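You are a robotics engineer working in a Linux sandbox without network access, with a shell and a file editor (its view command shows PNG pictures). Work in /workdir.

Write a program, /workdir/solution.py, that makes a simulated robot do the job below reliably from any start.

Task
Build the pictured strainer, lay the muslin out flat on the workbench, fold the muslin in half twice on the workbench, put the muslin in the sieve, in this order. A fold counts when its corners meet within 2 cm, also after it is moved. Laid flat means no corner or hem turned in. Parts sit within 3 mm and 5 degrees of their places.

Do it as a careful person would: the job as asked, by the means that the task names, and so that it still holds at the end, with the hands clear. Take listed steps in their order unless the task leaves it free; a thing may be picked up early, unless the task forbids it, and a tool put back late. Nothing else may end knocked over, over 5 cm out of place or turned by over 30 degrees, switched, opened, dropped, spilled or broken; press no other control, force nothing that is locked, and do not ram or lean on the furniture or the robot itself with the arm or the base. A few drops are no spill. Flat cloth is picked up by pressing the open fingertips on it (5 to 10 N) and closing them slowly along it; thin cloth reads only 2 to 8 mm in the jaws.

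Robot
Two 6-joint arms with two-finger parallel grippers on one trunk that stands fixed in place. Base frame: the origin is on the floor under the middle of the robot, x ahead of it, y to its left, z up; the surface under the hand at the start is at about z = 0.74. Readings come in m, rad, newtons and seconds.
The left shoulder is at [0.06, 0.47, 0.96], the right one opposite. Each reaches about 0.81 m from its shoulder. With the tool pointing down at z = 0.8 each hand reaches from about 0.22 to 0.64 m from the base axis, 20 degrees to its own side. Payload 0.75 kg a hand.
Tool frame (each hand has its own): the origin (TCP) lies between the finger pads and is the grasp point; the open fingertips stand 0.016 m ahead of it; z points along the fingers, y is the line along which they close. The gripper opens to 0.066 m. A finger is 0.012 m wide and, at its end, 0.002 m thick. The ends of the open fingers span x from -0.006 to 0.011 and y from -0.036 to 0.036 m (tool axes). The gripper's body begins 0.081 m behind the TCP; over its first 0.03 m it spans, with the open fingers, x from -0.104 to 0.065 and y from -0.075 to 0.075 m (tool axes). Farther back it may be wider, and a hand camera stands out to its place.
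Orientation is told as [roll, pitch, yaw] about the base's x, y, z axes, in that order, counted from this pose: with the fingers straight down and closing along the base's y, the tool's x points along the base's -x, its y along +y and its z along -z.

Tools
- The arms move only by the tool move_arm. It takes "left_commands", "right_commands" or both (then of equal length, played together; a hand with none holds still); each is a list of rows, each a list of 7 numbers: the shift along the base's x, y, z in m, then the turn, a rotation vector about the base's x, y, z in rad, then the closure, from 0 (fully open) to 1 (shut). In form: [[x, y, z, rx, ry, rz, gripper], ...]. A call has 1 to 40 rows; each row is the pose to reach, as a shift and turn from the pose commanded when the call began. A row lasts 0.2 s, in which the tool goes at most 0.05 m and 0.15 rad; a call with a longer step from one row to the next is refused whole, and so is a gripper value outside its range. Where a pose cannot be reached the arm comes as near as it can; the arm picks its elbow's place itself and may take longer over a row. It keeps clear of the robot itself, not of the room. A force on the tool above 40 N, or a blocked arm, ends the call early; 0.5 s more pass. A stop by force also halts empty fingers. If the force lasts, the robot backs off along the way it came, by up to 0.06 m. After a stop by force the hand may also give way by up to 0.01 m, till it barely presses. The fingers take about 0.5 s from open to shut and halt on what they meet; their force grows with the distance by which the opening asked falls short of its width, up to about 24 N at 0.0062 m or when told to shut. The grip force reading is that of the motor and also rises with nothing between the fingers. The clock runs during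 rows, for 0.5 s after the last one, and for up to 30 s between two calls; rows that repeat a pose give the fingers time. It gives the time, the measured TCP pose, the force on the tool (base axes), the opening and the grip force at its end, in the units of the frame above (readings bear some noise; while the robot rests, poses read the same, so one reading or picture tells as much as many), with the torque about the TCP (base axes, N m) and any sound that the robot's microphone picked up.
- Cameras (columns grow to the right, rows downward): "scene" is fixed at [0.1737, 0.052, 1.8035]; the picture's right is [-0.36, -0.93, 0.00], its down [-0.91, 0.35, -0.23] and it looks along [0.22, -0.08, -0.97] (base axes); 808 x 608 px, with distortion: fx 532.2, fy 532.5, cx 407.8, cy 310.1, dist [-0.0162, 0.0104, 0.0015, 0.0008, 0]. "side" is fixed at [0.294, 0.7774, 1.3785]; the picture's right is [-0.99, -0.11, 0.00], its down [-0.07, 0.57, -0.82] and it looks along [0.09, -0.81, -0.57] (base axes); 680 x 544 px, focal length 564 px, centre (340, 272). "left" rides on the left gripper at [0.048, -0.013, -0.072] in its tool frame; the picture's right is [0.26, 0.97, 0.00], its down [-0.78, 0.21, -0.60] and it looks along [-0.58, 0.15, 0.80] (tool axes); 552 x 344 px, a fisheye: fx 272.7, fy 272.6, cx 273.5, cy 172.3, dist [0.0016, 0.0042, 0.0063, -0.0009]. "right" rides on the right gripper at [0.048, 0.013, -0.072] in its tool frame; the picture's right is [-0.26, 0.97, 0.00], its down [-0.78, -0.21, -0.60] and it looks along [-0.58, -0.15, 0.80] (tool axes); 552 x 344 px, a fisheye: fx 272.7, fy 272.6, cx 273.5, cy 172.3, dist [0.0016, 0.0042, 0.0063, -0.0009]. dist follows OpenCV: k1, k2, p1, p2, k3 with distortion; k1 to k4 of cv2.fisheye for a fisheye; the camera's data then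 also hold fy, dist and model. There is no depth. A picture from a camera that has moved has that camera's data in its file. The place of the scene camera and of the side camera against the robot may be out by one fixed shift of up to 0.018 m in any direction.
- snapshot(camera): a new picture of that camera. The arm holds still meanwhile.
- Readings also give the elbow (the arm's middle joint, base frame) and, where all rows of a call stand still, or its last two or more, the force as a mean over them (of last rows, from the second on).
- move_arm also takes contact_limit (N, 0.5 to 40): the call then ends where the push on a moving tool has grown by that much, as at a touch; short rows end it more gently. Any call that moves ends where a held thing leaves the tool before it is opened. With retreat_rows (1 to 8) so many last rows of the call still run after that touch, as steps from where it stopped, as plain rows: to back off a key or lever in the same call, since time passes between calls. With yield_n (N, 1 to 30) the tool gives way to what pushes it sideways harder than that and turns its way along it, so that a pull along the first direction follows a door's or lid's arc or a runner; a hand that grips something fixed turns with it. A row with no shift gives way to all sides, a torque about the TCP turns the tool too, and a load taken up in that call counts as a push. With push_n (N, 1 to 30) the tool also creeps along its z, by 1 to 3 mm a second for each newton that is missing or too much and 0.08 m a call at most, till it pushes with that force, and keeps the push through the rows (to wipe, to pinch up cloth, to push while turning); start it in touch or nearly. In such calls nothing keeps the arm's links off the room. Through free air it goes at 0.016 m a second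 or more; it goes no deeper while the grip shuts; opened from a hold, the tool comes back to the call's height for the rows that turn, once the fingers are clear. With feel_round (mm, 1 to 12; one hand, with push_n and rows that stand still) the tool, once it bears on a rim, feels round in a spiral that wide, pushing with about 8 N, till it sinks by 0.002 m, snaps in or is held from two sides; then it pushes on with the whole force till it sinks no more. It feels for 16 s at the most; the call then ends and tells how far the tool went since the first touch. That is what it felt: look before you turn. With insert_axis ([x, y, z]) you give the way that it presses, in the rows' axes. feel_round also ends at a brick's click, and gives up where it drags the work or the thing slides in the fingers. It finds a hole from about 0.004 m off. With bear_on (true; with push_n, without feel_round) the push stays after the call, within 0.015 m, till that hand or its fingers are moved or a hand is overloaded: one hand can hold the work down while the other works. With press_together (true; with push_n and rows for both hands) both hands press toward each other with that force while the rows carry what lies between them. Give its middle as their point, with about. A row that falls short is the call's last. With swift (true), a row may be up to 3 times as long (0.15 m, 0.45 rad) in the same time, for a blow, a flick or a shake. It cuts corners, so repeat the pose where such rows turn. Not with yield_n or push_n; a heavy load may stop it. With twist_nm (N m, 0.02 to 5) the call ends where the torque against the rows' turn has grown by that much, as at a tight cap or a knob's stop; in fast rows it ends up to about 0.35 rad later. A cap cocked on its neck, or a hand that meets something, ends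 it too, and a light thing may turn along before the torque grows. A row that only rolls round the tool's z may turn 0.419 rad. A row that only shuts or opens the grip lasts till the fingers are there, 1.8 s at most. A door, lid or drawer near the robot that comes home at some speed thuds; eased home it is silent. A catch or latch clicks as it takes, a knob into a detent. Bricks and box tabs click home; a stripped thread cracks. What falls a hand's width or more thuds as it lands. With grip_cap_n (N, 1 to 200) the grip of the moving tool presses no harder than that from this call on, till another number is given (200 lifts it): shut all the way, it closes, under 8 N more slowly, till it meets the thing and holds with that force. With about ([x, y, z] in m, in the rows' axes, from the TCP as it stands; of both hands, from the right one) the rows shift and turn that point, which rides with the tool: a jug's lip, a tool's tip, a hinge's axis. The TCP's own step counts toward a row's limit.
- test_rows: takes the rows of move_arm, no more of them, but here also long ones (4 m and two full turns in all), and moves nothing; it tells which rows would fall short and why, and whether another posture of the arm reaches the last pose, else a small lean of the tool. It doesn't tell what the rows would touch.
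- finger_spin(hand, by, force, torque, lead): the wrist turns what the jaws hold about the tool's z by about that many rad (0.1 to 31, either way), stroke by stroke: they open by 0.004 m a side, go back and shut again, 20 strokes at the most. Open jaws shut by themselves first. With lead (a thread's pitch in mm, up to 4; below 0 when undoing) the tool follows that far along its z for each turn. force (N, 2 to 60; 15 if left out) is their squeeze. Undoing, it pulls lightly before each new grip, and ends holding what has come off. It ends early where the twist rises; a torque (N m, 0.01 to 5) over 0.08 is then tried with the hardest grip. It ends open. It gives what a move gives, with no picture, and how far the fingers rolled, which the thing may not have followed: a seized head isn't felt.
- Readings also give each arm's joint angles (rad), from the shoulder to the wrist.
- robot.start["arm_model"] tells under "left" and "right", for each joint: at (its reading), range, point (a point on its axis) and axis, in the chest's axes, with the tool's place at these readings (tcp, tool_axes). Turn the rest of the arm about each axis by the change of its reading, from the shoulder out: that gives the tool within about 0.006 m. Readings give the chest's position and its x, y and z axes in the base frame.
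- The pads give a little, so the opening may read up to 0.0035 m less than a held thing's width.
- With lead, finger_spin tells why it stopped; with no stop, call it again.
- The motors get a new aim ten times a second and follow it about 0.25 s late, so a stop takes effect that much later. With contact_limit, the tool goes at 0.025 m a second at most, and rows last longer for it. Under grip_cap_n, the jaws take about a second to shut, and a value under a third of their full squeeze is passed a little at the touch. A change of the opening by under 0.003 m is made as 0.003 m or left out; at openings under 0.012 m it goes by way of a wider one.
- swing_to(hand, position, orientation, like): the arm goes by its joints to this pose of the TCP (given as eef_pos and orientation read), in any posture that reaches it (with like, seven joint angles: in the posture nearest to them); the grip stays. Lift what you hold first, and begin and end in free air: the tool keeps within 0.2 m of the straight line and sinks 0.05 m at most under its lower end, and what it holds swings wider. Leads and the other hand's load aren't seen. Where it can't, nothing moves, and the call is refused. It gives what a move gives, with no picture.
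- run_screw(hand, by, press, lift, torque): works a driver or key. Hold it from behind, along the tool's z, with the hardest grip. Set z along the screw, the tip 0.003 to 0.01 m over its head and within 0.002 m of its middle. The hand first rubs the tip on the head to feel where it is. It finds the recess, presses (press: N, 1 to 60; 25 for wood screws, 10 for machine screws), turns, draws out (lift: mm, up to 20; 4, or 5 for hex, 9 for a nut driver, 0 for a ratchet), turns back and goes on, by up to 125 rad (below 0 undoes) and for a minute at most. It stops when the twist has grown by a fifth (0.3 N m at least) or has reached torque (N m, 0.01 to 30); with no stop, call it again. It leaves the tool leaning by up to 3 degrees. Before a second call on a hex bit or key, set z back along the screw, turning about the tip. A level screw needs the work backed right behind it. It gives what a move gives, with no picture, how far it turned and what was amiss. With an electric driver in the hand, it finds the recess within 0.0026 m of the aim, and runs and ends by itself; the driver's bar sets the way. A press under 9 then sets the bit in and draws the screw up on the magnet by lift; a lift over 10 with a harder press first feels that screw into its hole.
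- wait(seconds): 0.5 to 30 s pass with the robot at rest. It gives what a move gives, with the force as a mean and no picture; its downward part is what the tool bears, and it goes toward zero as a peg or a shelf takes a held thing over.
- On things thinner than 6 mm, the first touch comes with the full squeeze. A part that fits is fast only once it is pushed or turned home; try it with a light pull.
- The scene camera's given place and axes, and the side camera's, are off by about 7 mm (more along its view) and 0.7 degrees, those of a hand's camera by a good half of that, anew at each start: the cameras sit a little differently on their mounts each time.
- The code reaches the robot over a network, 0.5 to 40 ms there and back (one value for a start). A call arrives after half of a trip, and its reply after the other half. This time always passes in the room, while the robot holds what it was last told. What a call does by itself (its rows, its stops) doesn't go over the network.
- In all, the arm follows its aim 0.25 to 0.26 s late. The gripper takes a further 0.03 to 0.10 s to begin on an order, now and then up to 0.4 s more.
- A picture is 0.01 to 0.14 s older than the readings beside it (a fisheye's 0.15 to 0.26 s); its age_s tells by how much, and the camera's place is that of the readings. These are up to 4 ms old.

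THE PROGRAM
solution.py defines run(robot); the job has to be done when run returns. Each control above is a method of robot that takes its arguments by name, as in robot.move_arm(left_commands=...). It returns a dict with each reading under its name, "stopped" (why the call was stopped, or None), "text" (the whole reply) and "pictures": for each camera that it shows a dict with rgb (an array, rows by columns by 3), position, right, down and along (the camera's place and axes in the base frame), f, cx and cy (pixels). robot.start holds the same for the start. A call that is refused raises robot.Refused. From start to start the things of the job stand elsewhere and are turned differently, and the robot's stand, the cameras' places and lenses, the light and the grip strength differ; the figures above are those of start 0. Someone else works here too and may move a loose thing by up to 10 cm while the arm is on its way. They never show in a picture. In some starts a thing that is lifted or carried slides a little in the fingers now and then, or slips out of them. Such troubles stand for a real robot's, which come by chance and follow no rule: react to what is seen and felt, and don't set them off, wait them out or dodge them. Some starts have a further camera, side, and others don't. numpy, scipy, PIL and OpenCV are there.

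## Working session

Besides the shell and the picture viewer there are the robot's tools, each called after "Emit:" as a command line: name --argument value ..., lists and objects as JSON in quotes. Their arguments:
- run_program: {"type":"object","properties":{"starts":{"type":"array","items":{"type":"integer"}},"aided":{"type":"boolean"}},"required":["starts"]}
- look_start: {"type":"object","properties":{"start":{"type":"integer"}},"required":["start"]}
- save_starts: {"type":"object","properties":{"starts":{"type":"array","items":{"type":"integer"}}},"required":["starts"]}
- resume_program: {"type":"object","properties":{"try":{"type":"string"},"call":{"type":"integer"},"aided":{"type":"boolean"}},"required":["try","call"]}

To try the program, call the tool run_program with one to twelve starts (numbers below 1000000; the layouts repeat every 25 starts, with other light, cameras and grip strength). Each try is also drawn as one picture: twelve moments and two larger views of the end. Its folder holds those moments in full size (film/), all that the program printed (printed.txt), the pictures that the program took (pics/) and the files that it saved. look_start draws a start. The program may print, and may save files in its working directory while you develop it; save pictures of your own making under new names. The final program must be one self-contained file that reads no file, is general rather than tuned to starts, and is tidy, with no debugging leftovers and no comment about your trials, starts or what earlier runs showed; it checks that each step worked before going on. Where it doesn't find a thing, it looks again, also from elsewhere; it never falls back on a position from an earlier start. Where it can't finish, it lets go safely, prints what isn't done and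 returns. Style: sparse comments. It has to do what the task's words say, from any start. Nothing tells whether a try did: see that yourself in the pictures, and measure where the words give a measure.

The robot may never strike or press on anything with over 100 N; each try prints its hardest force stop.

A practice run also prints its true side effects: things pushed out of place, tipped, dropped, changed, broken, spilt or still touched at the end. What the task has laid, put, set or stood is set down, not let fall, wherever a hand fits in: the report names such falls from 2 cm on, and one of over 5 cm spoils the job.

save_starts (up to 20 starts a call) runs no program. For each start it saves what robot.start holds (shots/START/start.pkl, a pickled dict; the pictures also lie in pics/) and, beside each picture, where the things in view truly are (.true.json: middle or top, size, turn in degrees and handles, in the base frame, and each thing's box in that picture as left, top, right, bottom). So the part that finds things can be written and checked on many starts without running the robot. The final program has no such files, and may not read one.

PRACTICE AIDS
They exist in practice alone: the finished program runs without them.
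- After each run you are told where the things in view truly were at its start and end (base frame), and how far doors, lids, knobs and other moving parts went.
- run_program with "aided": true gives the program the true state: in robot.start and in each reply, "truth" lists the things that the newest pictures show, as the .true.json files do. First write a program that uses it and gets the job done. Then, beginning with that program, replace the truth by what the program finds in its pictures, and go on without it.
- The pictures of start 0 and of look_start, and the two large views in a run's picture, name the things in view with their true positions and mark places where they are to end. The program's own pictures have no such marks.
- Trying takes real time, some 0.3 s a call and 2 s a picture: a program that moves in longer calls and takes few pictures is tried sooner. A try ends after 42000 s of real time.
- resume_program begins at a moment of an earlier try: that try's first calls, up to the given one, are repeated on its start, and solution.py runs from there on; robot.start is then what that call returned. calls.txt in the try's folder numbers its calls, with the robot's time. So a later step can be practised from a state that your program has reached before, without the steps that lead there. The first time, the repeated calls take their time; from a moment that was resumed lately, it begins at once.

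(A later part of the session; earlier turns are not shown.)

```bash
cd /workdir && sed -n 1,360p src/fold.py
```

```text
class Slip(Exception):
    pass


class Pinch:
    """Where the fingertips press, counted from the hem inward; how much lower the outer one stands; the force; the inner one's share of the closing."""

    def __init__(self, outer, inner, lower, force=7.0, share=0.0):
        self.inner, self.gap, self.rock, self.force, self.share = inner, inner - outer, -lower / (inner - outer), force, share


AT_HEM = [Pinch(-0.006, 0.024, 0.0006), Pinch(-0.007, 0.028, 0.0013), Pinch(-0.009, 0.038, 0.002)]
TOP_LAYER = [Pinch(0.01, depth, 0.0, 7.0, 0.5) for depth in (0.038, 0.044, 0.054)]
BOTH_LAYERS = [Pinch(-0.004, depth, 0.0003, 12.0) for depth in (0.034, 0.042)]
GYRATION = 0.146
WIPES = [Pinch(depth - 0.064, depth, -0.004, 5.0) for depth in (0.08, 0.058)]


class Grip:
    """How a hand pinched the cloth: where, its lean, and its closing line's skew to the normal of the held edge."""

    def __init__(self, arm, T, p, e, normal):
        (yaw, tilt), bearing = yaw_and_tilt(T), arm.bearing(p)
        self.p, self.e, self.normal = p, e, normal
        self.skew = wrap(heading(e) - heading(normal))
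        self.yaw, self.lean, self.rock = bearing + wrap(yaw - bearing) - self.skew, tilt @ toward(yaw), tilt @ toward(yaw + np.pi / 2)

    def face(self, normal):
        self.yaw, self.normal = self.yaw + wrap(heading(normal) - heading(self.normal)), normal

    def attitude(self, way=None):
        """Yaw and tilt that leave the cloth untwisted while it hangs, or while it runs from the fingers along a way."""
        if way is None:
            return self.yaw, self.lean * toward(self.yaw) + np.clip(self.skew, -1.2, 1.2) * turned(self.normal, np.pi / 2)
        skew = self.skew * np.sign(way @ self.normal)
        self.e = turned(way, np.clip(skew, -0.5, 0.5))
        return self.yaw + skew, turned(np.array([self.lean, self.rock]), self.yaw + skew)


class Scoop:
    """A hand slanting along the bench's edge, so that its lower finger can dip beside it and pass under a jutting corner.

    The wrist may be nearly straight in this stance, so its joints are held still."""
    BITE, DROOP, STACK, ASKEW = 0.026, 0.009, 0.019, 0.35
    FINGER = np.array([[x * (0.0065 + 0.42 * back), y * (0.002 + 0.28 * back), -back] for x in (-1, 1) for y in (0, 1) for back in np.arange(0, 0.06, 0.002)])

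    def __init__(self, arm, place, ahead, yaw, slant, roll):
        R = spin(2, yaw) @ spin(1, roll) @ rot([-slant, 0, 0]) @ DOWN
        self.arm, self.R, self.dip = arm, spin(2, heading(ahead)) @ R, min(-GAPE * R[2, 1] - self.STACK, self.DROOP - self.BITE * R[2, 2])
        finger, bite = self.FINGER @ R.T, (self.DROOP - self.dip) / R[2, 2]
        self.out, self.under = finger[finger[:, 2] < self.dip, 0].max() + 0.002, 0.02 * self.ASKEW - bite * R[1, 2]
        self.jut = DEV['jut'] + 0.6 * max(self.out - 0.015, 0)
        self.q = arm.ik(self.placed(self.R, place - self.out * ahead, -self.dip))
        self.cost = 0.3 * self.out + 0.6 * max(self.out - 0.015, 0) - bite + 0.01 * (roll + abs(yaw - 0.6) - slant)
        self.angles = np.round([yaw, slant, roll], 2)

    @staticmethod
    def placed(R, xy, height, opening=GAPE):
        return frame(R, at(xy, BENCH + height) - R @ [0, opening / 2, TIP])

    def pose(self, xy, height, opening=GAPE, eased=0.0):
        """The hand's pose with its lower fingertip at a place; as eased goes to 1 the wrist goes over into a well bent posture."""
        q = self.q.copy()
        roll, pitch = np.interp(eased, [0, 0.3, 1], [q[3], q[3], 0]), np.interp(eased, [0, 0.3, 1], [q[4], max(q[4], 0.25), 0.5])
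        q[3:] = roll, pitch, q[3] + q[5] - roll
        for _ in range(10):
            q[:3] = (q + self.arm.ik(self.placed(self.arm.fk(q)[:3, :3], xy, height, opening)))[:3] / 2
        return self.arm.fk(q)

    def way_out(self, start, end, opening=GAPE):
        return [self.pose(p[:2], p[2], opening, t) for p, t in zip(np.linspace(start, end, 11), np.linspace(0, 1, 11))]


class Bench:
    """The free part of the bench: finds the muslin on it, and pinches, leads, drags and smooths it."""
    NEAR, FAR, EDGE, END = -0.232, 0.17, -0.12, -0.55
    BRINK, THICK = -0.239, 0.028

    def __init__(self, job):
        self.job, self.rig = job, job.rig
        self.left, self.right = job.rig.arms
        self.bench = job.board @ inv(BOARD_FROM_STAND)
        self.ahead, self.leftward = self.bench[:2, 0], self.bench[:2, 1]
        self.plan = Plan(self.bench[:2, 3] + [-0.34, -0.66], self.bench[:2, 3] + [0.28, -0.02], 0.001)
        u, w = self.local(self.plan.grid()).transpose(2, 0, 1)
        self.zone = (u > self.NEAR) & (u < self.FAR) & (w < self.EDGE) & (w > self.END)
        self.hands = Hands(self.rig, self.obstacles())
        self.home, self.grips = self.choose_home(), {}

    def world(self, uw):
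        return apply(self.bench, at(uw, 0.0))[..., :2]

    def local(self, xy):
        return apply(inv(self.bench), at(xy, 0.0))[..., :2]

    def strainer(self):
        tall = SEAT - BOARD + SIEVE_TALL
        points = [square(SIEVE, z, STEP, n=16).points for z in (tall, tall - 0.024, tall - 0.048, 0.02)]
        points += [[[a * 0.1, b * 0.1, z] for a, b in CORNERS for z in np.arange(0.03, 0.11, 0.015)]]
        return apply(self.job.stand, np.vstack(points))

    def obstacles(self):
        around = [np.linspace([self.NEAR, self.END, 0.045], [self.FAR, self.END, 0.045], 30), np.linspace([-0.18, -0.06, 0.012], [-0.18, 0.18, 0.012], 16)]
        around += [np.linspace([self.FAR + 0.02 + 0.3 * z, self.END, z], [self.FAR + 0.02 + 0.3 * z, 0.1, z], 40) for z in (0.05, 0.12, 0.19, 0.26)]
        return np.vstack([self.strainer(), apply(self.bench, np.vstack(around))])

    def choose_home(self):
        """Where the muslin's near left corner is to lie, so that both hands get to their places and the scene camera sees all of it."""
        u, w = np.meshgrid(np.arange(self.NEAR + 0.016, -0.16, 0.004), np.arange(self.END + SIDE + 0.04, self.EDGE - 0.02, 0.004))
        A = self.world(np.stack([u, w], -1).reshape(-1, 2))
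        needs = (self.left, 0, 0.68), (self.left, SIDE * self.ahead, 0.775), (self.right, SIDE * self.ahead, 0.69)
        spare = np.min([reach - norm(A + d - arm.shoulder[:2]) for arm, d, reach in needs], 0)
        eye, top = self.rig.scene_pose[:3, 3], self.strainer()
        shadow = self.local(eye + (top - eye) * (BENCH - eye[2]) / (top - eye)[:, 2:])[:, 1].min()
        return A[np.argmax(np.minimum(spare, 0) - 0.1 * norm(A - self.world([-0.19, -0.18])) - np.maximum(0.25 - A[:, 0], 0)
                           - 0.3 * np.clip(w.ravel() + 0.015 - shadow, 0, 0.03))]

    def follow_strainer(self):
        sieve, seen = find_sieve(self.rig.look(None, 'strainer'), SEAT)
        print('strainer', round(seen, 2), mm(self.local(sieve[:2, 3])), round(np.degrees(flat(sieve)[2] - flat(self.bench)[2])))
        if seen > 0.4:
            self.job.stand = level(flat(sieve), BOARD)
            self.hands.obstacles = self.obstacles()

    def make_room(self):
        """Pushes the strainer a little back on its board, by the socket of its near right leg, if the left hand has to lean past it."""
        arm, stand = self.right, self.job.stand
        way = unit(stand[:3, 0] + stand[:3, 1])
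        length = min((0.048 - self.local(stand[:2, 3])[0]) / (way[:2] @ self.ahead), 0.1)
        if length > 0.015 and norm(self.home + 0.15 * self.ahead - self.left.shoulder[:2]) > 0.685:
            socket = apply(stand, [-SOCKET, -SOCKET, 0.02]) - 0.0135 * way
            path = [arm.hold(socket + d * way + z * UP, lean=lean) for d, z, lean in ((-0.06, 0.22, 0.3), (-0.04, 0.12, 0.97), (-0.02, 0.03, 0.97), (-0.012, 0, 0.97))]
            self.rig.go(arm, *path, grip=1 - 0.02 / GAPE)
            self.rig.go(arm, arm.hold(socket + length * way, lean=0.97), step=0.006, gain=0)
            self.rig.go(arm, *path[::-1], self.job.rest(arm))
            self.follow_strainer()
            self.home = self.choose_home()

    def silhouette(self, view, height):
        clear = creamy(view) * (1 - cover(view, self.strainer()))
        mask = largest((self.plan.draw(view, BENCH + height, clear) > 0.5) & self.zone)
        bare = self.plan.draw(view, BENCH + height, green(view))
        return Patch(self.plan, mask, np.maximum(bare, ~self.zone)) if mask is not None and mask.sum() > 2000 else None

    def see(self, tag='', height=0.003):
        """The muslin from the scene camera, or from the right hand's if something hides a part of it."""
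        patch = self.silhouette(self.rig.look(None, tag), height)
        if patch is None or np.sum(~patch.free) > 30:
            middle = self.home + SIDE / 2 * (self.ahead - self.leftward)
            self.rig.go(self.right, peer(self.right, at(middle - 0.1 * toward(self.right.bearing(middle)), BENCH + 0.47), at(middle, BENCH)), step=0.048, grip=0.0)
            patch = self.silhouette(self.rig.look(self.right, 'overview'), height) or patch
        if patch is None:
            raise Failure('the muslin is not on the free part of the bench')
        return patch

    def close_up(self, arm, xy, tag='above'):
        view, plan = self.rig.look(arm, tag), Plan(xy - 0.06, xy + 0.06, 0.0005)
        cloth, bare = (plan.draw(view, BENCH + 0.002, layer * (1 - fingers(view))) for layer in (creamy(view), green(view)))
        mask = largest(cloth > 0.5)
        return Patch(plan, mask, bare) if mask is not None and mask.sum() > 400 else None

    @staticmethod
    def cleared(view, places):
        """Whether no cloth is left on a grid of places."""
        pixels = view.project(at(places, BENCH + 0.002))
        print('  left behind', round(sample(creamy(view), pixels).mean(), 2), round(sample(green(view), pixels).mean(), 2))
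        return sample(creamy(view) - green(view), pixels).mean() < 0.1

    def wish(self, arm, xy, height, yaw=None, lean=0.25, **options):
        """Fingertips over a place, leaning a little away from the other hand."""
        yaw = arm.bearing(xy) if yaw is None else yaw
        return Wish(at(xy, BENCH + height), yaw, lean * np.cos(yaw - self.facing(arm, xy)) * toward(yaw), **options)

    def facing(self, arm, xy):
        return heading(toward(arm.bearing(xy)) - 0.5 * arm.side * self.leftward)

    def visit(self, poses, height=0.07, **options):
        """Takes empty hands to poses, over the top of whatever is in the way."""
        routes = {}
        for arm, T in poses.items():
            a, b = arm.tip, tip_of(T)
            path = self.local(a + np.linspace(0, 1, 20)[:, None] * (b - a))
            z = BENCH + (0.22 if np.any((path[:, 1] > -0.15) & (path[:, 0] > -0.2)) else height) * (norm((b - a)[:2]) > 0.06)
            routes[arm] = [at(a, max(a[2], z)), at(b, max(b[2], z))], T
        return self.hands.travel(routes, 0.048, **options)

    def withdraw(self, *arms):
        spots = {self.left: self.world([-0.25, 0.11]), self.right: self.world([-0.15, -0.58])}
        poses = self.hands.stances({arm: self.wish(arm, spots[arm], 0.25) for arm in arms or self.rig.arms})
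        self.visit(poses, 0.1, grip=0.2)
        for arm, T in poses.items():
            if not arm.synced:
                self.rig.swing(arm, T)

    def aim(self, T, corner, depth):
        """T shifted to where the inner finger is to press near a corner, and the closing line into the cloth."""
        e = T[:2, 1] * np.sign(T[:2, 1] @ corner.inward + 1e-9)
        return shifted(T, at(corner.p + depth * unit(corner.inward + e) - tip_of(T)[:2], 0.0)), at(e, 0.0)

    def grasps(self, corners, how):
        def work(T, corner):
            T, e = self.aim(T, corner, depth)
            return [shifted(rocked(T, e, how.rock), -d * e) for d in (how.gap / 2, how.share * how.gap)]

        wishes, depth = {}, how.inner
        for arm, c in corners.items():
            turn = np.clip(c.slant, -0.7, 0.7)
            p, facing = c.p + 0.7 * depth * turned(c.inward, turn / 2), self.facing(arm, c.p)
            yaw = facing + wrap(heading(c.inward) + turn - np.pi / 2 - facing, np.pi)
            wishes[arm] = self.wish(arm, p, 0, yaw, 0.0, level=True, turns=(-1.05 - turn, 1.05 - turn), flip=True, work=lambda T, c=c: work(T, c))
        return {arm: self.aim(T, corners[arm], depth) for arm, T in self.hands.stances(wishes, True).items()}

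    def can_pinch(self, corners, how=AT_HEM[0]):
        try:
            return bool(self.grasps(corners, how))
        except Failure:
            return False

    def stroke(self, grasps, how, gaps, lift):
        """Presses the fingertips down while they shut or open through these gaps, one of them staying where it is."""
        gaps = np.r_[[gaps[0]] * 2, gaps, [gaps[-1]] * 3]
        poses = {arm: [shifted(rocked(T, e, how.rock), (g / 2 + how.share * (how.gap - g)) * (how.rock * UP - e)) for g in gaps] for arm, (T, e) in grasps.items()}
        self.rig.move({arm: [shifted(way[0], z * UP) for z in (0.02, 0.005)] for arm, way in poses.items()}, 0.02, grip=1 - gaps[0] / GAPE)
        push = np.r_[0, 0.5, np.ones(len(gaps) - 3), 0.3][:, None] * -how.force * UP
        self.rig.play(poses, {arm: 1 - gaps / GAPE for arm in poses}, {arm: push for arm in poses}, dogged=True)
        self.rig.move({arm: [shifted(way[-1], lift * UP)] for arm, way in poses.items()}, 0.014, dogged=True, gain=0)

    def pinch(self, corners, how, box):
        """Finds each corner again from close by and pinches it; gives the corners as found."""
        grasps, found = self.grasps(corners, how), {}
        self.visit({arm: shifted(T, 0.03 * UP - 0.02 * at(T[:2, 2], 0.0) - 0.7 * how.inner * e) for arm, (T, e) in grasps.items()}, grip=0.2)
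        for arm, corner in corners.items():
            near = self.close_up(arm, corner.p + 0.02 * corner.inward)
            found[arm] = near.confirm(corner) if near else corner
            T, e = grasps[arm] = self.aim(grasps[arm][0], found[arm], how.inner)
            offset = near.align(box, 0.012)[0] - box[0] if near and box is not None else 0
            self.grips[arm] = Grip(arm, T, tip_of(T)[:2] - offset, e[:2], turned(corner.inward, corner.slant))
        self.stroke(grasps, how, np.linspace(how.gap, 0, 7), 0.016)
        dev_pinch(self, grasps, how)
        return found

    def holds(self, arm):
        return arm.grip == 1 and arm.width > DEV['thin']

    def take(self, corners, ways, box=None):
        for how in ways:
            if self.can_pinch(corners, how):
                corners = {arm: c for arm, c in self.pinch(corners, how, box).items() if not self.holds(arm)}
                if not corners:
                    return
                self.release(*corners)
        raise Slip

    def release(self, *arms):
        """Opens the hands away from the cloth, so that its tips fall outward."""
        plans = {}
        for arm in arms:
            outward, slant = at(unit(arm.pose[:2, 1]), 0.0) * -np.sign(arm.pose[:2, 1] @ self.grips[arm].e), abs(arm.pose[2, 1])
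            track = np.array([(4, 0), (8, 0), (8, 0), (12, 10), (15, 40)]) + slant * np.array([(0, 5), (0, 10), (15, 12), (20, 0), (20, 0)])
            plans[arm] = [shifted(arm.pose, d * outward + z * UP) for d, z in track / 1000]
        self.rig.play(plans, {arm: [1 - 0.024 / GAPE] * 5 for arm in arms}, gain=0, dogged=True)

    def slide(self, places, gap=0.064, turn=0.0):
        """Presses the right hand's fingertips on the cloth and slides it over the bench through some places, turning evenly on the way."""
        arm, start = self.right, places[0]
        steps = np.vstack([start] + [np.linspace(a, b, int(norm(b - a) / 0.013) + 2) for a, b in zip(places, places[1:])] + [places[-1]] * 2)
        moves = np.diff(steps, axis=0, prepend=[start])
        turns = turn * np.cumsum(norm(moves)) / (norm(moves).sum() + 1e-6)

        def way(T):
            return [level([*p, a]) @ level([*-start, 0]) @ T for p, a in zip(steps, turns)]

        T = self.hands.stances({arm: self.wish(arm, start, 0.001, heading(self.ahead) + 0.3 - turn, 0.0, level=True, turns=(-0.6, 1.2), work=lambda T: way(T)[::-2])})[arm]
        self.visit({arm: shifted(T, 0.04 * UP)}, grip=1 - gap / GAPE)
        self.rig.go(arm, shifted(T, 0.002 * UP), step=0.015)
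        self.rig.play({arm: way(T)}, forces={arm: [-2 * UP, *at(150 * moves[1:-1], -5.0), -UP]}, dogged=True)
        if turn:
            self.rig.play({arm: [shifted(way(T)[-1], at(np.clip(places[-1] - arm.tip[:2], -0.01, 0.01), 0.0))] * 2}, forces={arm: [-4 * UP, -UP]}, dogged=True)
        print('  slide', len(places), mm(self.local(places[-1]) - self.local(start)), round(np.degrees(turn)), 'miss', mm(self.local(arm.tip[:2]) - self.local(places[-1])))
        self.rig.go(arm, shifted(way(T)[-1], 0.04 * UP), step=0.015, dogged=True, gain=0)

    def lead(self, tracks, way=None, step=0.035, **options):
        """Leads hands that hold cloth through places over the bench; at the end the cloth hangs, or runs along a way."""
        ends = self.hands.stances({arm: Wish(track[-1] + BENCH * UP, *self.grips[arm].attitude(way)) for arm, track in tracks.items()})
        paths = self.hands.route({arm: ([p + BENCH * UP for p in track[:-1]], ends[arm]) for arm, track in tracks.items()})
        strainer = self.strainer()
        room = min(gap_to(between(A, B, t), strainer) for arm, path in paths.items() for A, B in zip([arm.pose, *path], path) for t in (0.33, 0.67, 1))
        if room < 0:
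            print('  ROOM', mm(room))
        if room < -0.008 or self.rig.move(paths, step, **options)['stopped'] or not all(map(self.holds, tracks)):
            raise Slip

    def draw(self, starts, along, track, way=None, step=0.03):
        """Leads hands from their starts through steps along a direction and up."""
        self.lead({arm: [p + at(d * along, h) for d, h in track] for arm, p in starts.items()}, way, step)

    def hoist(self, places):
        """Lifts the held cloth to hang from some places, and lets it come to rest."""
        self.lead({arm: [at(arm.tip, max(arm.tip[2] - BENCH, 0.03)), at(0.6 * arm.tip + 0.4 * p, 0.7 * p[2]), p] for arm, p in places.items()}, rest=4)

    def put_down(self):
        """Draws whatever still hangs from a hand out over the bench toward home, and lets go."""
        arms, diagonal = [arm for arm in self.rig.arms if self.holds(arm)], unit(self.ahead - self.leftward)
        if any(arm.tip[2] > BENCH + 0.045 for arm in arms):
            arm, other = arms[-1], self.rig.other(arms[-1])
            self.rig.jaws({other: 0.04})
            self.withdraw(other)
            track = [arm.tip + 0.05 * UP] + [at(self.home + d * diagonal, BENCH + h) for d, h in ((0.24, 0.37), (0.24, 0.3), (0.04, 0.04))]
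            self.hands.travel({arm: (track, self.hands.stances({arm: self.wish(arm, self.home + 0.022 * diagonal, 0.015)})[arm])}, 0.035)
            arms = [arm]
        if arms:
            self.release(*arms)
        self.withdraw()


class Folder(Bench):
    def pair(self, first, second, hand):
        """Corners for the left and the right hand; hand is 1 if the cloth lies to the left of the edge between them."""
        return {self.left: first.slanted(hand * np.pi / 4), self.right: second.slanted(-hand * np.pi / 4)}

    def take_edge(self, corners, box=None, ways=AT_HEM):
        self.take(corners, ways, box)
        for grip in self.grips.values():
            grip.face(np.sign(corners[self.left].slant) * self.ahead)

    def stretch(self):
        """Draws the hanging cloth taut, moving the right hand out until it trails its command; gives the span to keep."""
        arm, start = self.right, self.right.pose
        room = min(self.local(arm.tip)[1] - self.END - 0.03, 0.36 - norm(self.left.tip - arm.tip))
        for d in np.arange(0.02, room, 0.02):
            self.rig.go(arm, shifted(start, at(-d * self.leftward, 0.0)), step=0.014, gain=0)
            lag = d + (arm.pose - start)[:2, 3] @ self.leftward
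            DEV.setdefault('lags', []).append(int(mm(lag)))
            if not all(map(self.holds, self.rig.arms)):
                raise Slip
            if lag > 0.006:
                break
        print('  stretch', DEV.pop('lags', ''), mm(norm(self.left.tip - arm.tip)))
        return norm(self.left.tip - arm.tip) - 0.004

    def lay(self):
        """Hangs the cloth from both hands and draws it out over the bench toward the robot."""
        first, length = at(self.home + 0.02 * self.ahead - 0.012 * self.leftward, 0.0), SIDE - 0.018
        far = max([length] + [d for d in length + np.arange(0, 0.07, 0.005) if norm(first[:2] + d * self.ahead - self.left.shoulder[:2]) < 0.8
                              and self.local(first)[0] + d < self.FAR - 0.03])
        top, across = first + at(far * self.ahead, length + 0.025), at(-self.leftward, 0.0)
        self.hoist({self.left: top, self.right: top + np.clip(norm(self.left.tip - self.right.tip), 0.19, 0.21) * across})
        span, short = self.stretch(), at(self.left.tip - top, 0.0)
        dev_hang(self)
        track = first + np.array([short + at((far - 0.01) * self.ahead, length), at(0.025 * self.ahead, 0.024), 0.012 * UP])
        self.lead({self.left: track, self.right: track + span * across}, self.ahead, 0.03)

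    def drape(self, places):
        """Draws the lower half of the cloth up over the bench's edge; from these places it would hang down to home."""
        out = self.NEAR - 0.024 - self.local(self.home)[0]
        self.hoist({arm: p + at(out * self.ahead, 0.025) for arm, p in places.items()})
        track = [(out, -0.06), (0.05, -0.075), (0.11, -0.09), (SIDE / 2 + 0.012, -0.095), (SIDE / 2 + 0.004, 0.01 - SIDE / 2)]
        self.draw(places, self.ahead, track, None, 0.025)
```

```bash
cd /workdir && sed -n 360,700p src/fold.py
```

```text
        self.draw(places, self.ahead, track, None, 0.025)

    def spread(self, hand, ways):
        """Lays a heap out by two corners. Whichever corner hung lowest lies furthest away afterwards, and is next to the one at home."""
        print('  spread', hand)
        for attempt in range(4):
            patch = self.see('heap', 0.01)
            corners = patch.corners()
            first = max(corners, key=lambda c: c.p @ (0.5 * self.leftward - 0.85 * self.ahead) + 0.012 * c.turn)
            seconds = sorted(corners, key=lambda c: c.p @ (self.leftward if hand > 0 else -self.ahead) - 0.004 * c.turn)
            if not hand:
                self.take({self.right: seconds[0]}, ways)
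                self.rig.go(self.right, shifted(self.right.pose, 0.06 * UP))
                break
            for second in seconds[:3 if attempt > 1 and norm(first.p - self.home) < 0.035 else 1]:
                if self.can_pinch(self.pair(first, second, hand), ways[0]):
                    self.take_edge(self.pair(first, second, hand), None, ways)
                    return self.lay()
            shift = self.home - first.p + 0.02 * first.inward
            shift -= max(self.local(patch.rim + shift)[:, 1].max() + 0.004 - self.EDGE, 0) * self.leftward
            if not attempt and norm(shift) > 0.03:
                start = patch.middle + (0.1 * patch.area / SIDE ** 2 - 0.01) * unit(shift)
                self.slide([start, start + shift], 0.045)
            else:
                self.slide([first.p + 0.022 * first.inward, self.home + 0.012 * (self.ahead - self.leftward)], 0.013)
            self.withdraw(self.right)

    def shove(self, middle, area, shift, turn, lead):
        """Slides and turns the cloth, pressing so far beside its middle that it follows as one piece; gives where points go."""
        def moved(p, t=1.0):
            return middle + t * turned(shift, (t - 1) * turn / 2) + turned(p - middle, t * turn)

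        aside = GYRATION * area * turn / (norm(shift) + 1e-6)
        start = middle + turned(np.array([lead, -aside]), heading(shift) - turn / 2)
        self.slide([moved(start, t) for t in np.linspace(0, 1, 2 + int(abs(turn) / 0.2))], np.clip(np.sqrt(area) - 2 * abs(aside) - 0.05, 0.02, 0.064), turn + 1e-6)
        return moved

    def way_home(self, patch, box, anchor):
        """The shift of the cloth's middle and the turn that square it up, with a point of it at home."""
        turn = wrap(heading(self.ahead - self.leftward) - heading(box[2] - box[0]))
        goal = self.home + max(self.NEAR + 0.024 - self.local(self.home)[0], 0.004) * self.ahead
        goal -= max(self.local(goal + turned(patch.rim - anchor, turn))[:, 1].max() + 0.008 - self.EDGE, 0) * self.leftward
        return goal + turned(patch.middle - anchor, turn) - patch.middle, turn

    def bring_home(self, patch, box):
        """Slides and turns the cloth till the box's first corner is at home; gives its new silhouette and box."""
        for _ in range(7):
            shift, turn = self.way_home(patch, box, patch.tips(box)[0].p)
            if norm(shift) < 0.01 and abs(turn) < 0.06:
                break
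            step = turn / np.ceil(abs(turn) / 0.9 + 1e-6)
            least = GYRATION * np.sqrt(patch.area) * abs(step) / 0.37
            shifts = max(norm(shift) * (step == turn), least) * toward(heading(shift) + np.arange(24) * np.pi / 12).T
            u, w = self.local(patch.middle + shifts[:, None] + turned(patch.rim[::5] - patch.middle, step)).T
            crowding = np.maximum([w - self.EDGE, self.END - w, u - self.FAR, self.BRINK - 0.085 - u], 0).max((0, 1))
            self.shove(patch.middle, patch.area, shifts[np.argmin(norm(shifts - shift) + 4 * crowding)], step, 0.06 - 0.03 * abs(step))
            self.withdraw(self.right)
            patch = self.see('moved')
            box = patch.square(turned(unit(box[0] - box[2]), step))
            print('  moved', round(patch.area / SIDE ** 2, 2), mm(self.local(box[0]) - self.local(self.home)), round(np.degrees(self.way_home(patch, box, box[0])[1])))
        return patch, box

    def iron(self, patch, box, depth):
        """Lets so much of the cloth hang over the bench's edge and draws it home by its far hem; that undoes tucks and pleats."""
        normal = unit((box[2:] - box[:2]).mean(0))
        hem, (shift, turn) = patch.tip(box[2:].mean(0), -normal).p, self.way_home(patch, box, box[0])
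        length = np.percentile((hem - patch.rim) @ normal, 85)
        end = patch.middle + shift + turned(hem - 0.035 * normal - patch.middle, turn)
        first = shift + (self.BRINK + min(SIDE - 0.045, max(length - 0.025, SIDE - 0.075)) - 0.035 - self.local(end)[0]) * self.ahead
        start = hem - 0.035 * normal
        if norm(first) > 0.015:
            start = self.shove(patch.middle, patch.area, first, np.clip(turn, *np.array([-7, 7]) * norm(first)), 0.03)(start)
        out = self.world([min(self.BRINK + max(length - depth, 0.085) - 0.035, self.local(start)[0]), self.local(end)[1]])
        self.slide([start, out, out, end])

    def edge_from_home(self, patch, box, hand):
        """The corners at the ends of the near or of the left side, if the hands can pinch them."""
        tips = patch.tips(box)
        corners = self.pair(tips[0], tips[hand], hand)
        return corners if self.local(np.array([tips[0].p, tips[hand].p]))[:, 0].min() > self.NEAR + 0.004 and self.can_pinch(corners) else None

    def flatten(self, first=(1, AT_HEM)):
        """Works on the muslin until it lies flat; gives its near corners and its box."""
        spreads = itertools.chain([first], itertools.cycle([(-1, TOP_LAYER), (-1, TOP_LAYER), (0, TOP_LAYER), (1, AT_HEM)]))
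        tried, last, limit = set(), np.inf, 0.011
        for _ in range(60):
            patch = self.see('state')
            box, share = patch.square(self.leftward - self.ahead), patch.area / SIDE ** 2
            faults = np.maximum(patch.flaws(box) - 0.005, [patch.bluntness(tip) for tip in patch.tips(box)])
            dev_state(self, patch, box, faults)
            near, smooth = faults[:2].max(), share > 0.9 and faults.max() < limit
            corners = smooth and self.edge_from_home(patch, box, 1)
            if corners:
                return corners, box
            if 0.02 < near < last - 0.008:
                tried &= {'turn'}
            last, limit = near, min(limit + 0.001 * (faults.max() < 0.025), 0.018)
            try:
                if smooth and 'home' not in tried:
                    tried.add('home')
                    self.bring_home(patch, box)
                elif share > 0.58 and near > 0.009 and 'iron' not in tried:
                    tried.add('iron')
                    print('  iron')
                    self.iron(patch, box, min(0.05 + 1.6 * near, 0.12))
                elif share < 0.64:
                    tried = set()
                    self.spread(*next(spreads))
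                elif near > limit + 0.002 and 'wipe' not in tried:
                    tried.add('wipe')
                    for tip, fault in zip(patch.tips(box), faults[:2]):
                        if fault > limit + 0.002:
                            print('  wipe')
                            self.wipe(tip, WIPES[int(fault < 0.03):])
                elif faults[2:].max() > limit and 'turn' not in tried:
                    tried = {'turn'}
                    print('  turn')
                    self.bring_home(patch, np.roll(box, 1 if faults[3] > faults[2] else -1, 0))
                else:
                    tried = set()
                    self.relay(patch, box, faults)
            except Slip:
                print('  SLIP')
            self.put_down()
        raise Failure('the muslin does not lie flat')

    def relay(self, patch, box, faults):
        """Lays the cloth out anew by its best side, which is first turned to be the near or the left one."""
        first, hand = min(itertools.product((0, 1, -1), (1, -1)), key=lambda way: faults[way[0]] + faults[sum(way)] + 0.012 * abs(way[0]))
        print('  relay', first, 'A' if hand > 0 else 'B')
        corners = not first and self.edge_from_home(patch, box, hand) or self.edge_from_home(*self.bring_home(patch, np.roll(box, -first, 0)), hand)
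        if not corners:
            return self.spread(1, AT_HEM)
        self.take_edge(corners)
        self.lay()

    def land(self, box, spots, along, height, track=((0.04, 0.036), (0.012, 0.01), (0, 0))):
        """Sets the held edge down on the lower layer; spots are its places on that layer's box, which the hands' cameras follow."""
        shifts = {arm: np.zeros(2) for arm in spots}
        for d, h in track:
            self.draw({arm: at(p + shifts[arm], height) for arm, p in spots.items()}, along, [(d, h)], along, 0.01 + 0.4 * d)
            for arm, p in spots.items():
                near = self.close_up(arm, p + shifts[arm], 'land')
                if near:
                    shifts[arm] = near.align(box + shifts[arm], 0.015)[0] - box[0]
            print('  land', *[mm(s @ self.bench[:2, :2]) for s in shifts.values()])

    def first_fold(self, corners, box):
        """Lifts the near edge, lays the lower half of the cloth down and the upper half back on it."""
        self.take_edge(corners, box)
        along, normal, width, length = *unit(box[[1, 3]] - box[0]), *norm(box[[1, 3]] - box[0])
        places = {arm: at(self.home - (grip.p - box[0]) @ along * self.leftward, (box[3] - grip.p) @ normal) for arm, grip in self.grips.items()}
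        for _ in range(3):
            self.drape(places)
            hem = self.home + np.array([[0, 0], [width, 0], [width, 0.1], [0, 0.1]]) @ [-self.leftward, self.ahead]
            patch = self.silhouette(self.rig.look(None, 'half'), 0.003)
            hem = patch.align(hem, 0.04, 0.04, (3, 0, 1)) if patch else hem
            flaws = patch.flaws(hem + [[0], [0], [0.1], [0.1]] * unit(hem[3] - hem[0]), 0.07)[:2] if patch else np.zeros(2)
            dev_half(self, hem, flaws)
            if flaws.max() < 0.014:
                break
        axes = unit(hem[[1, 3]] - hem[0])
        spots = {arm: hem[0] + [(self.home - p[:2]) @ self.leftward + 0.001, length - p[2] - 0.01] @ axes for arm, p in places.items()}
        self.land(hem, spots, axes[1], 0.012)
        dev_held(self)
        self.release(self.left, self.right)
        dev_tips(self, 'raw1')
        self.withdraw()

    def folded(self, width):
        """The cloth's silhouette and box, if it lies folded to this width."""
        patch = self.see('folded', 0.005)
        box = patch.quad(self.leftward - self.ahead)
        misfit = norm(np.roll(box, -1, 0) - box) - [width, SIDE / 2] * 2
        print('  folded', mm(misfit), mm(patch.flaws(box)), mm([patch.bluntness(tip) for tip in patch.tips(box)]))
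        if np.abs(misfit).max() > 0.025:
            raise Slip
        return patch, box

    def second_fold(self):
        """Lays the right end of the strip over on its left end."""
        arm = self.right
        for ways in (BOTH_LAYERS, BOTH_LAYERS[1:], BOTH_LAYERS[1:]):
            patch, box = self.folded(SIDE)
            along, normal = unit(box[1] - box[0]), turned(unit(box[2] - box[1]), np.pi / 2)
            self.take({arm: patch.tip(box[1] + DEV['aside'] * unit(box[2] - box[1]), normal)}, ways, box)
            p = self.grips[arm].p
            self.draw({arm: at(p, 0.0)}, -along, DEV['track'], along, 0.015)
            view = self.rig.look(None, 'half')
            if self.cleared(view, box[1] + np.mgrid[0.01:0.04:0.002, 0.005:0.08:0.002].T @ unit(box[[0, 2]] - box[1])):
                break
            self.draw({arm: at(p, 0.0)}, -along, [(0.1, 0.042), (0.05, 0.048), (0, 0.012)], along, 0.015)
            self.put_down()
        else:
            raise Slip
        spot = ((box[1] - p) @ along + DEV['short2']) * along + cross(along, p - box[1]) * unit(box[3] - box[0])
        seen, stub = self.silhouette(view, 0.003), box[[0, 0, 3, 3]] + [[0], [0.1], [0.1], [0]] * along
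        stub = seen.align(stub, 0.025, 0.04, (2, 3, 0)) if seen else stub
        print('  stub', mm(self.local(stub[0]) - self.local(box[0])))
        self.land(stub, {arm: stub[0] + spot}, along, 0.02, ((0.04, 0.016), (0.012, 0.014), (0, 0.012), (0, 0)))
        dev_tips(self, 'held2')
        self.release(arm)
        self.rig.look(arm, 'released')
        dev_tips(self, 'raw2')
        self.wipe(Corner(stub[0] + 0.008 * unit(stub[3] - stub[0]), turned(along, 0.45)), WIPES)
        self.withdraw(arm)

    def wipe(self, corner, strokes):
        """Pins the cloth with one finger and strokes it toward a corner with the other."""
        for how in [how for how in strokes if self.can_pinch({self.right: corner}, how)]:
            grasps = self.grasps({self.right: corner}, how)
            self.visit({arm: shifted(T, 0.045 * UP) for arm, (T, e) in grasps.items()}, grip=0.8)
            self.stroke(grasps, how, np.linspace(0.013, how.gap, 7), 0.045)

    def plan_scoop(self, w):
        """The best way to scoop under a hem that crosses the bench's edge at w."""
        arm, angles = self.left, np.mgrid[0.1:0.91:0.1, 0.52:0.95:0.07, 0:0.65:0.08].reshape(3, -1).T
        scoops = sorted((Scoop(arm, self.world([self.BRINK, w - 0.01]), self.ahead, *a) for a in angles), key=lambda scoop: scoop.cost)
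        for spare, scoop in itertools.product((0.006, 0.0, -0.005), scoops):
            outer, inner = self.world([[self.BRINK - scoop.out - spare, w + d] for d in (0.016, -scoop.under)])
            poses = scoop.way_out(*self.lookout(w))[::-1]
            poses += [scoop.pose(outer, -scoop.dip), scoop.pose(inner, -scoop.dip), scoop.pose(inner + 0.008 * self.ahead, 0.004, 0)]
            body = np.vstack([apply(T, HAND_CORNERS[16:]) for T in poses[-3:]])
            if (body[:, 0].min() > 0.11 and np.all((body[:, 2] > BENCH + 0.011) | (self.local(body)[:, 0] < self.BRINK - 0.012))
                    and np.all(scoop.q - arm.errors > LOW + 0.05) and scoop.q[3] + scoop.q[5] < 0
                    and min(gap_to(T, self.hands.obstacles) for T in poses) > 0.002 and dev_count() and self.rig.allows(arm, poses)):
                print('  stance', spare, scoop.angles, mm([scoop.out, scoop.dip, scoop.under]), scoop.q[3:].round(2), DEV.pop('count', 0))
                return scoop
        raise Failure('there is no room to pick the folded muslin up')

    def lookout(self, w):
        """Where the left hand sees the bench's edge at w from, and a place above that."""
        return at(self.world([self.BRINK - 0.006, w + 0.05]), 0.03), at(self.world([self.BRINK + 0.015, w + 0.03]), 0.1)

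    def see_brink(self, w):
        """Where the left hand's camera has a hem that crosses the bench's edge near w."""
        view = self.rig.look(self.left, 'brink')
        eye, (u, v) = at(self.local(view.eye), view.eye[2] - BENCH), np.mgrid[-0.045:0.025:0.0005, 0.03:-0.06:-0.0005]
        pixels = view.project(at(self.world(np.stack([self.BRINK + u, w + v], -1)), BENCH + 0.001))
        cloth, bare = (sample(np.float32(layer), pixels) for layer in (creamy(view), green(view)))
        hem = np.argmax(np.cumsum(0.5 - cloth[88:100].mean(0)))
        if not 16 < hem < 110:
            return None
        beside = bare[:, max(hem - 32, 0):hem - 12] > 0.5
        under = self.BRINK + u[np.argmax(np.cumsum(0.5 - beside.mean(1))), 0]
        off = eye[0] + (under - eye[0]) * (1 + self.THICK / eye[2]) - self.BRINK
        print('  brink', mm([off, v[0, hem]]), '#', view.number)
        return np.array([self.BRINK + off * (abs(off) < 0.009), w + v[0, hem]])

    def jut(self, box, goal):
        """Slides the packet till its loose corners jut over the bench's edge, pressing so far off its middle that they come to lead."""
        for _ in range(4):
            turn = wrap(Scoop.ASKEW + heading(self.ahead - self.leftward) - heading(box[2] - box[0]))
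            turn = np.clip(turn, *np.array([-8, 8]) * norm(goal - box[0]))
            moved = self.shove(box.mean(0), (SIDE / 2) ** 2, goal - turned(box[0] - box.mean(0), turn) - box.mean(0), turn, 0.015)
            self.withdraw(self.right)
            patch, box = self.silhouette(self.rig.look(None, 'jut'), 0.005), moved(box)
            for reach in (0.025, 0.01) if patch else ():
                box = patch.align(box, reach, 0.1, (1, 2, 3))
            dev_jut(self, box[0], goal, box)
            if np.all(np.abs(self.local(box[0]) - self.local(goal)) < [0.004, 0.01]):
                break
        return box

    def pick_up(self):
        w = min(self.local(self.home)[1], self.EDGE - 0.048)
        scoop = self.plan_scoop(w)
        for _ in range(3):
            patch, box = self.folded(SIDE / 2)
            box = self.jut(patch.align(box, 0.01, 0.1, (1, 2, 3)), self.world([self.BRINK - scoop.jut, w - scoop.jut * scoop.ASKEW]))
            way_out = scoop.way_out(*self.lookout(w))
            self.visit({self.left: way_out[-1]}, grip=0.0)
            self.rig.play({self.left: way_out[::-1]})
            spot = self.see_brink(w)
            if spot is not None and self.scoop(scoop, spot, unit(box[2] - box[0])):
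                return
            self.rig.play({self.left: way_out})
            self.withdraw(self.left)
            self.slide([box.mean(0) + d * self.ahead for d in (0.015, 0.085)])
            self.withdraw(self.right)
            dev_tips(self, 'back')
        raise Slip

    def scoop(self, scoop, spot, inward):
        """Takes the four loose corners by their faces, with one finger passing under them; lets go again unless it has them all."""
        arm, out, dip, under = self.left, scoop.out, scoop.dip, scoop.under
        track = [(out, -0.03, 0.015, GAPE)] + [(out, -0.012, h, GAPE) for h in (0.003, -0.012, -dip)] + [(out, d, -dip, GAPE) for d in np.linspace(-0.003, under, 3)]
        track += [(out, under, h, GAPE - 0.9 * (h + dip)) for h in np.linspace(-dip, 0.002, 5)]
        track += [(out - 0.008 * t, under + 0.005 * t, 0.003, 0.034) for t in (0.5, 1)]
        track += [(*track[-1][:2], 0.005, gap) for gap in (0.027, 0.02, 0.013, 0.006, 0, 0, 0)]
        poses = [scoop.pose(self.world(spot - [u, d]), h, gap) for u, d, h, gap in track]
        self.rig.play({arm: poses[:4]}, gain=0, dogged=True)
        dev_low(self, spot)
        self.rig.play({arm: poses[4:7]}, gain=0, dogged=True)
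        dev_low(self, spot)
        self.rig.play({arm: poses[7:14]}, {arm: [1 - row[3] / GAPE for row in track[7:14]]}, gain=0, dogged=True)
        dev_low(self, spot)
        self.rig.play({arm: poses[14:]}, {arm: [1 - row[3] / GAPE for row in track[14:]]}, gain=0, dogged=True)
        dev_scooped(self)
        self.grips[arm] = grip = Grip(arm, arm.pose, arm.tip[:2], -unit(arm.pose[:2, 1]), inward)
        lift = [scoop.pose(grip.p + t * t * 0.04 * inward, 0.005 + t * 0.045, 0.0) for t in (0.25, 0.5, 0.75, 1)]
        self.rig.play({arm: lift + lift[-1:]}, gain=0, dogged=True)
        if self.holds(arm) and self.cleared(self.rig.look(arm, 'lifted'), self.world(spot + np.mgrid[0.003:0.013:0.001, -0.035:-0.005:0.001].T)):
            self.rig.play({arm: scoop.way_out(at(grip.p + 0.04 * inward, 0.05), at(grip.p + 0.05 * inward, 0.13), 0.0)})
            return True
        self.rig.play({arm: lift[::-1] + poses[-1:]}, gain=0, dogged=True)
        self.rig.play({arm: [poses[k] for k in (13, 13, 11, 1, 0)]}, {arm: [0.3] * 5}, gain=0, dogged=True)
        return False

    def carry(self):
        """Lifts the packet by its loose corners and lays it in the sieve, with the hand slanting as it did when it took them."""
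        arm, length, mesh = self.left, SIDE / np.sqrt(2) - 0.028, SEAT + MESH - BENCH
        way = unit(self.ahead - self.leftward)
        way = max(unit(np.array(CORNERS) @ self.job.stand[:2, :2].T), key=lambda d: d @ way)
        self.draw({arm: at(arm.tip, 0.0)}, way, [(0.01, length), (0, mesh + length + 0.06)], None, 0.025)
        dev_tips(self, 'up')
        self.grips[arm].face(way)
        end = at(self.job.stand[:2, 3] - (length / 2 - 0.026) * way - 0.006 * turned(way, np.pi / 2) - 0.01 * self.leftward, mesh)
        self.draw({arm: end}, way, [(length + 0.012, length + 0.06), (length + 0.012, length + 0.02)])
        side(self.rig, 'hang')
        self.draw({arm: end}, way, [(length + 0.008, length), (length - 0.02, length - 0.012), (0.35 * length, 0.5 * length), (0.008, 0.035)], way, 0.02)
        e, down = at(-unit(arm.pose[:2, 1]), 0.0), end + (BENCH + 0.01) * UP - arm.tip
        T = shifted(rocked(arm.pose, e, np.arcsin(-arm.pose[2, 1]) - DEV['rock']), down)
        self.rig.go(arm, T, step=0.012)
        self.rig.look(arm, 'laid')
        dev_tips(self, 'down')
        track = np.array([(0, 0), (0, 0), (10, 2), (22, 8), (32, 18), (36, 50)]) / 1000
        self.rig.play({arm: [shifted(T, h * UP - d * e - 0.01 * T[:3, 1]) for d, h in track]}, {arm: [1 - 0.02 / GAPE] * len(track)}, gain=0, dogged=True)

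    def in_sieve(self):
        """Whether the packet lies inside the sieve's rim, still folded."""
        view = self.rig.look(None, 'final')
        grid = np.mgrid[-0.13:0.13:0.001, -0.13:0.13:0.001].T
        mask = largest(sample(creamy(view), view.project(at(apply(self.job.stand, at(grid, 0.0)), SEAT + MESH + 0.01))) * (np.abs(grid).max(-1) < SIEVE) > 0.5)
        print('  in sieve', mask is not None and (round(mask.sum() * 4e-6 / SIDE ** 2, 2), np.sum(mask & (np.abs(grid).max(-1) > SIEVE - 0.002))))
        return mask is not None and 0.8 < mask.sum() * 4e-6 / SIDE ** 2 < 1.2 and np.sum(mask & (np.abs(grid).max(-1) > SIEVE - 0.002)) < 60
```

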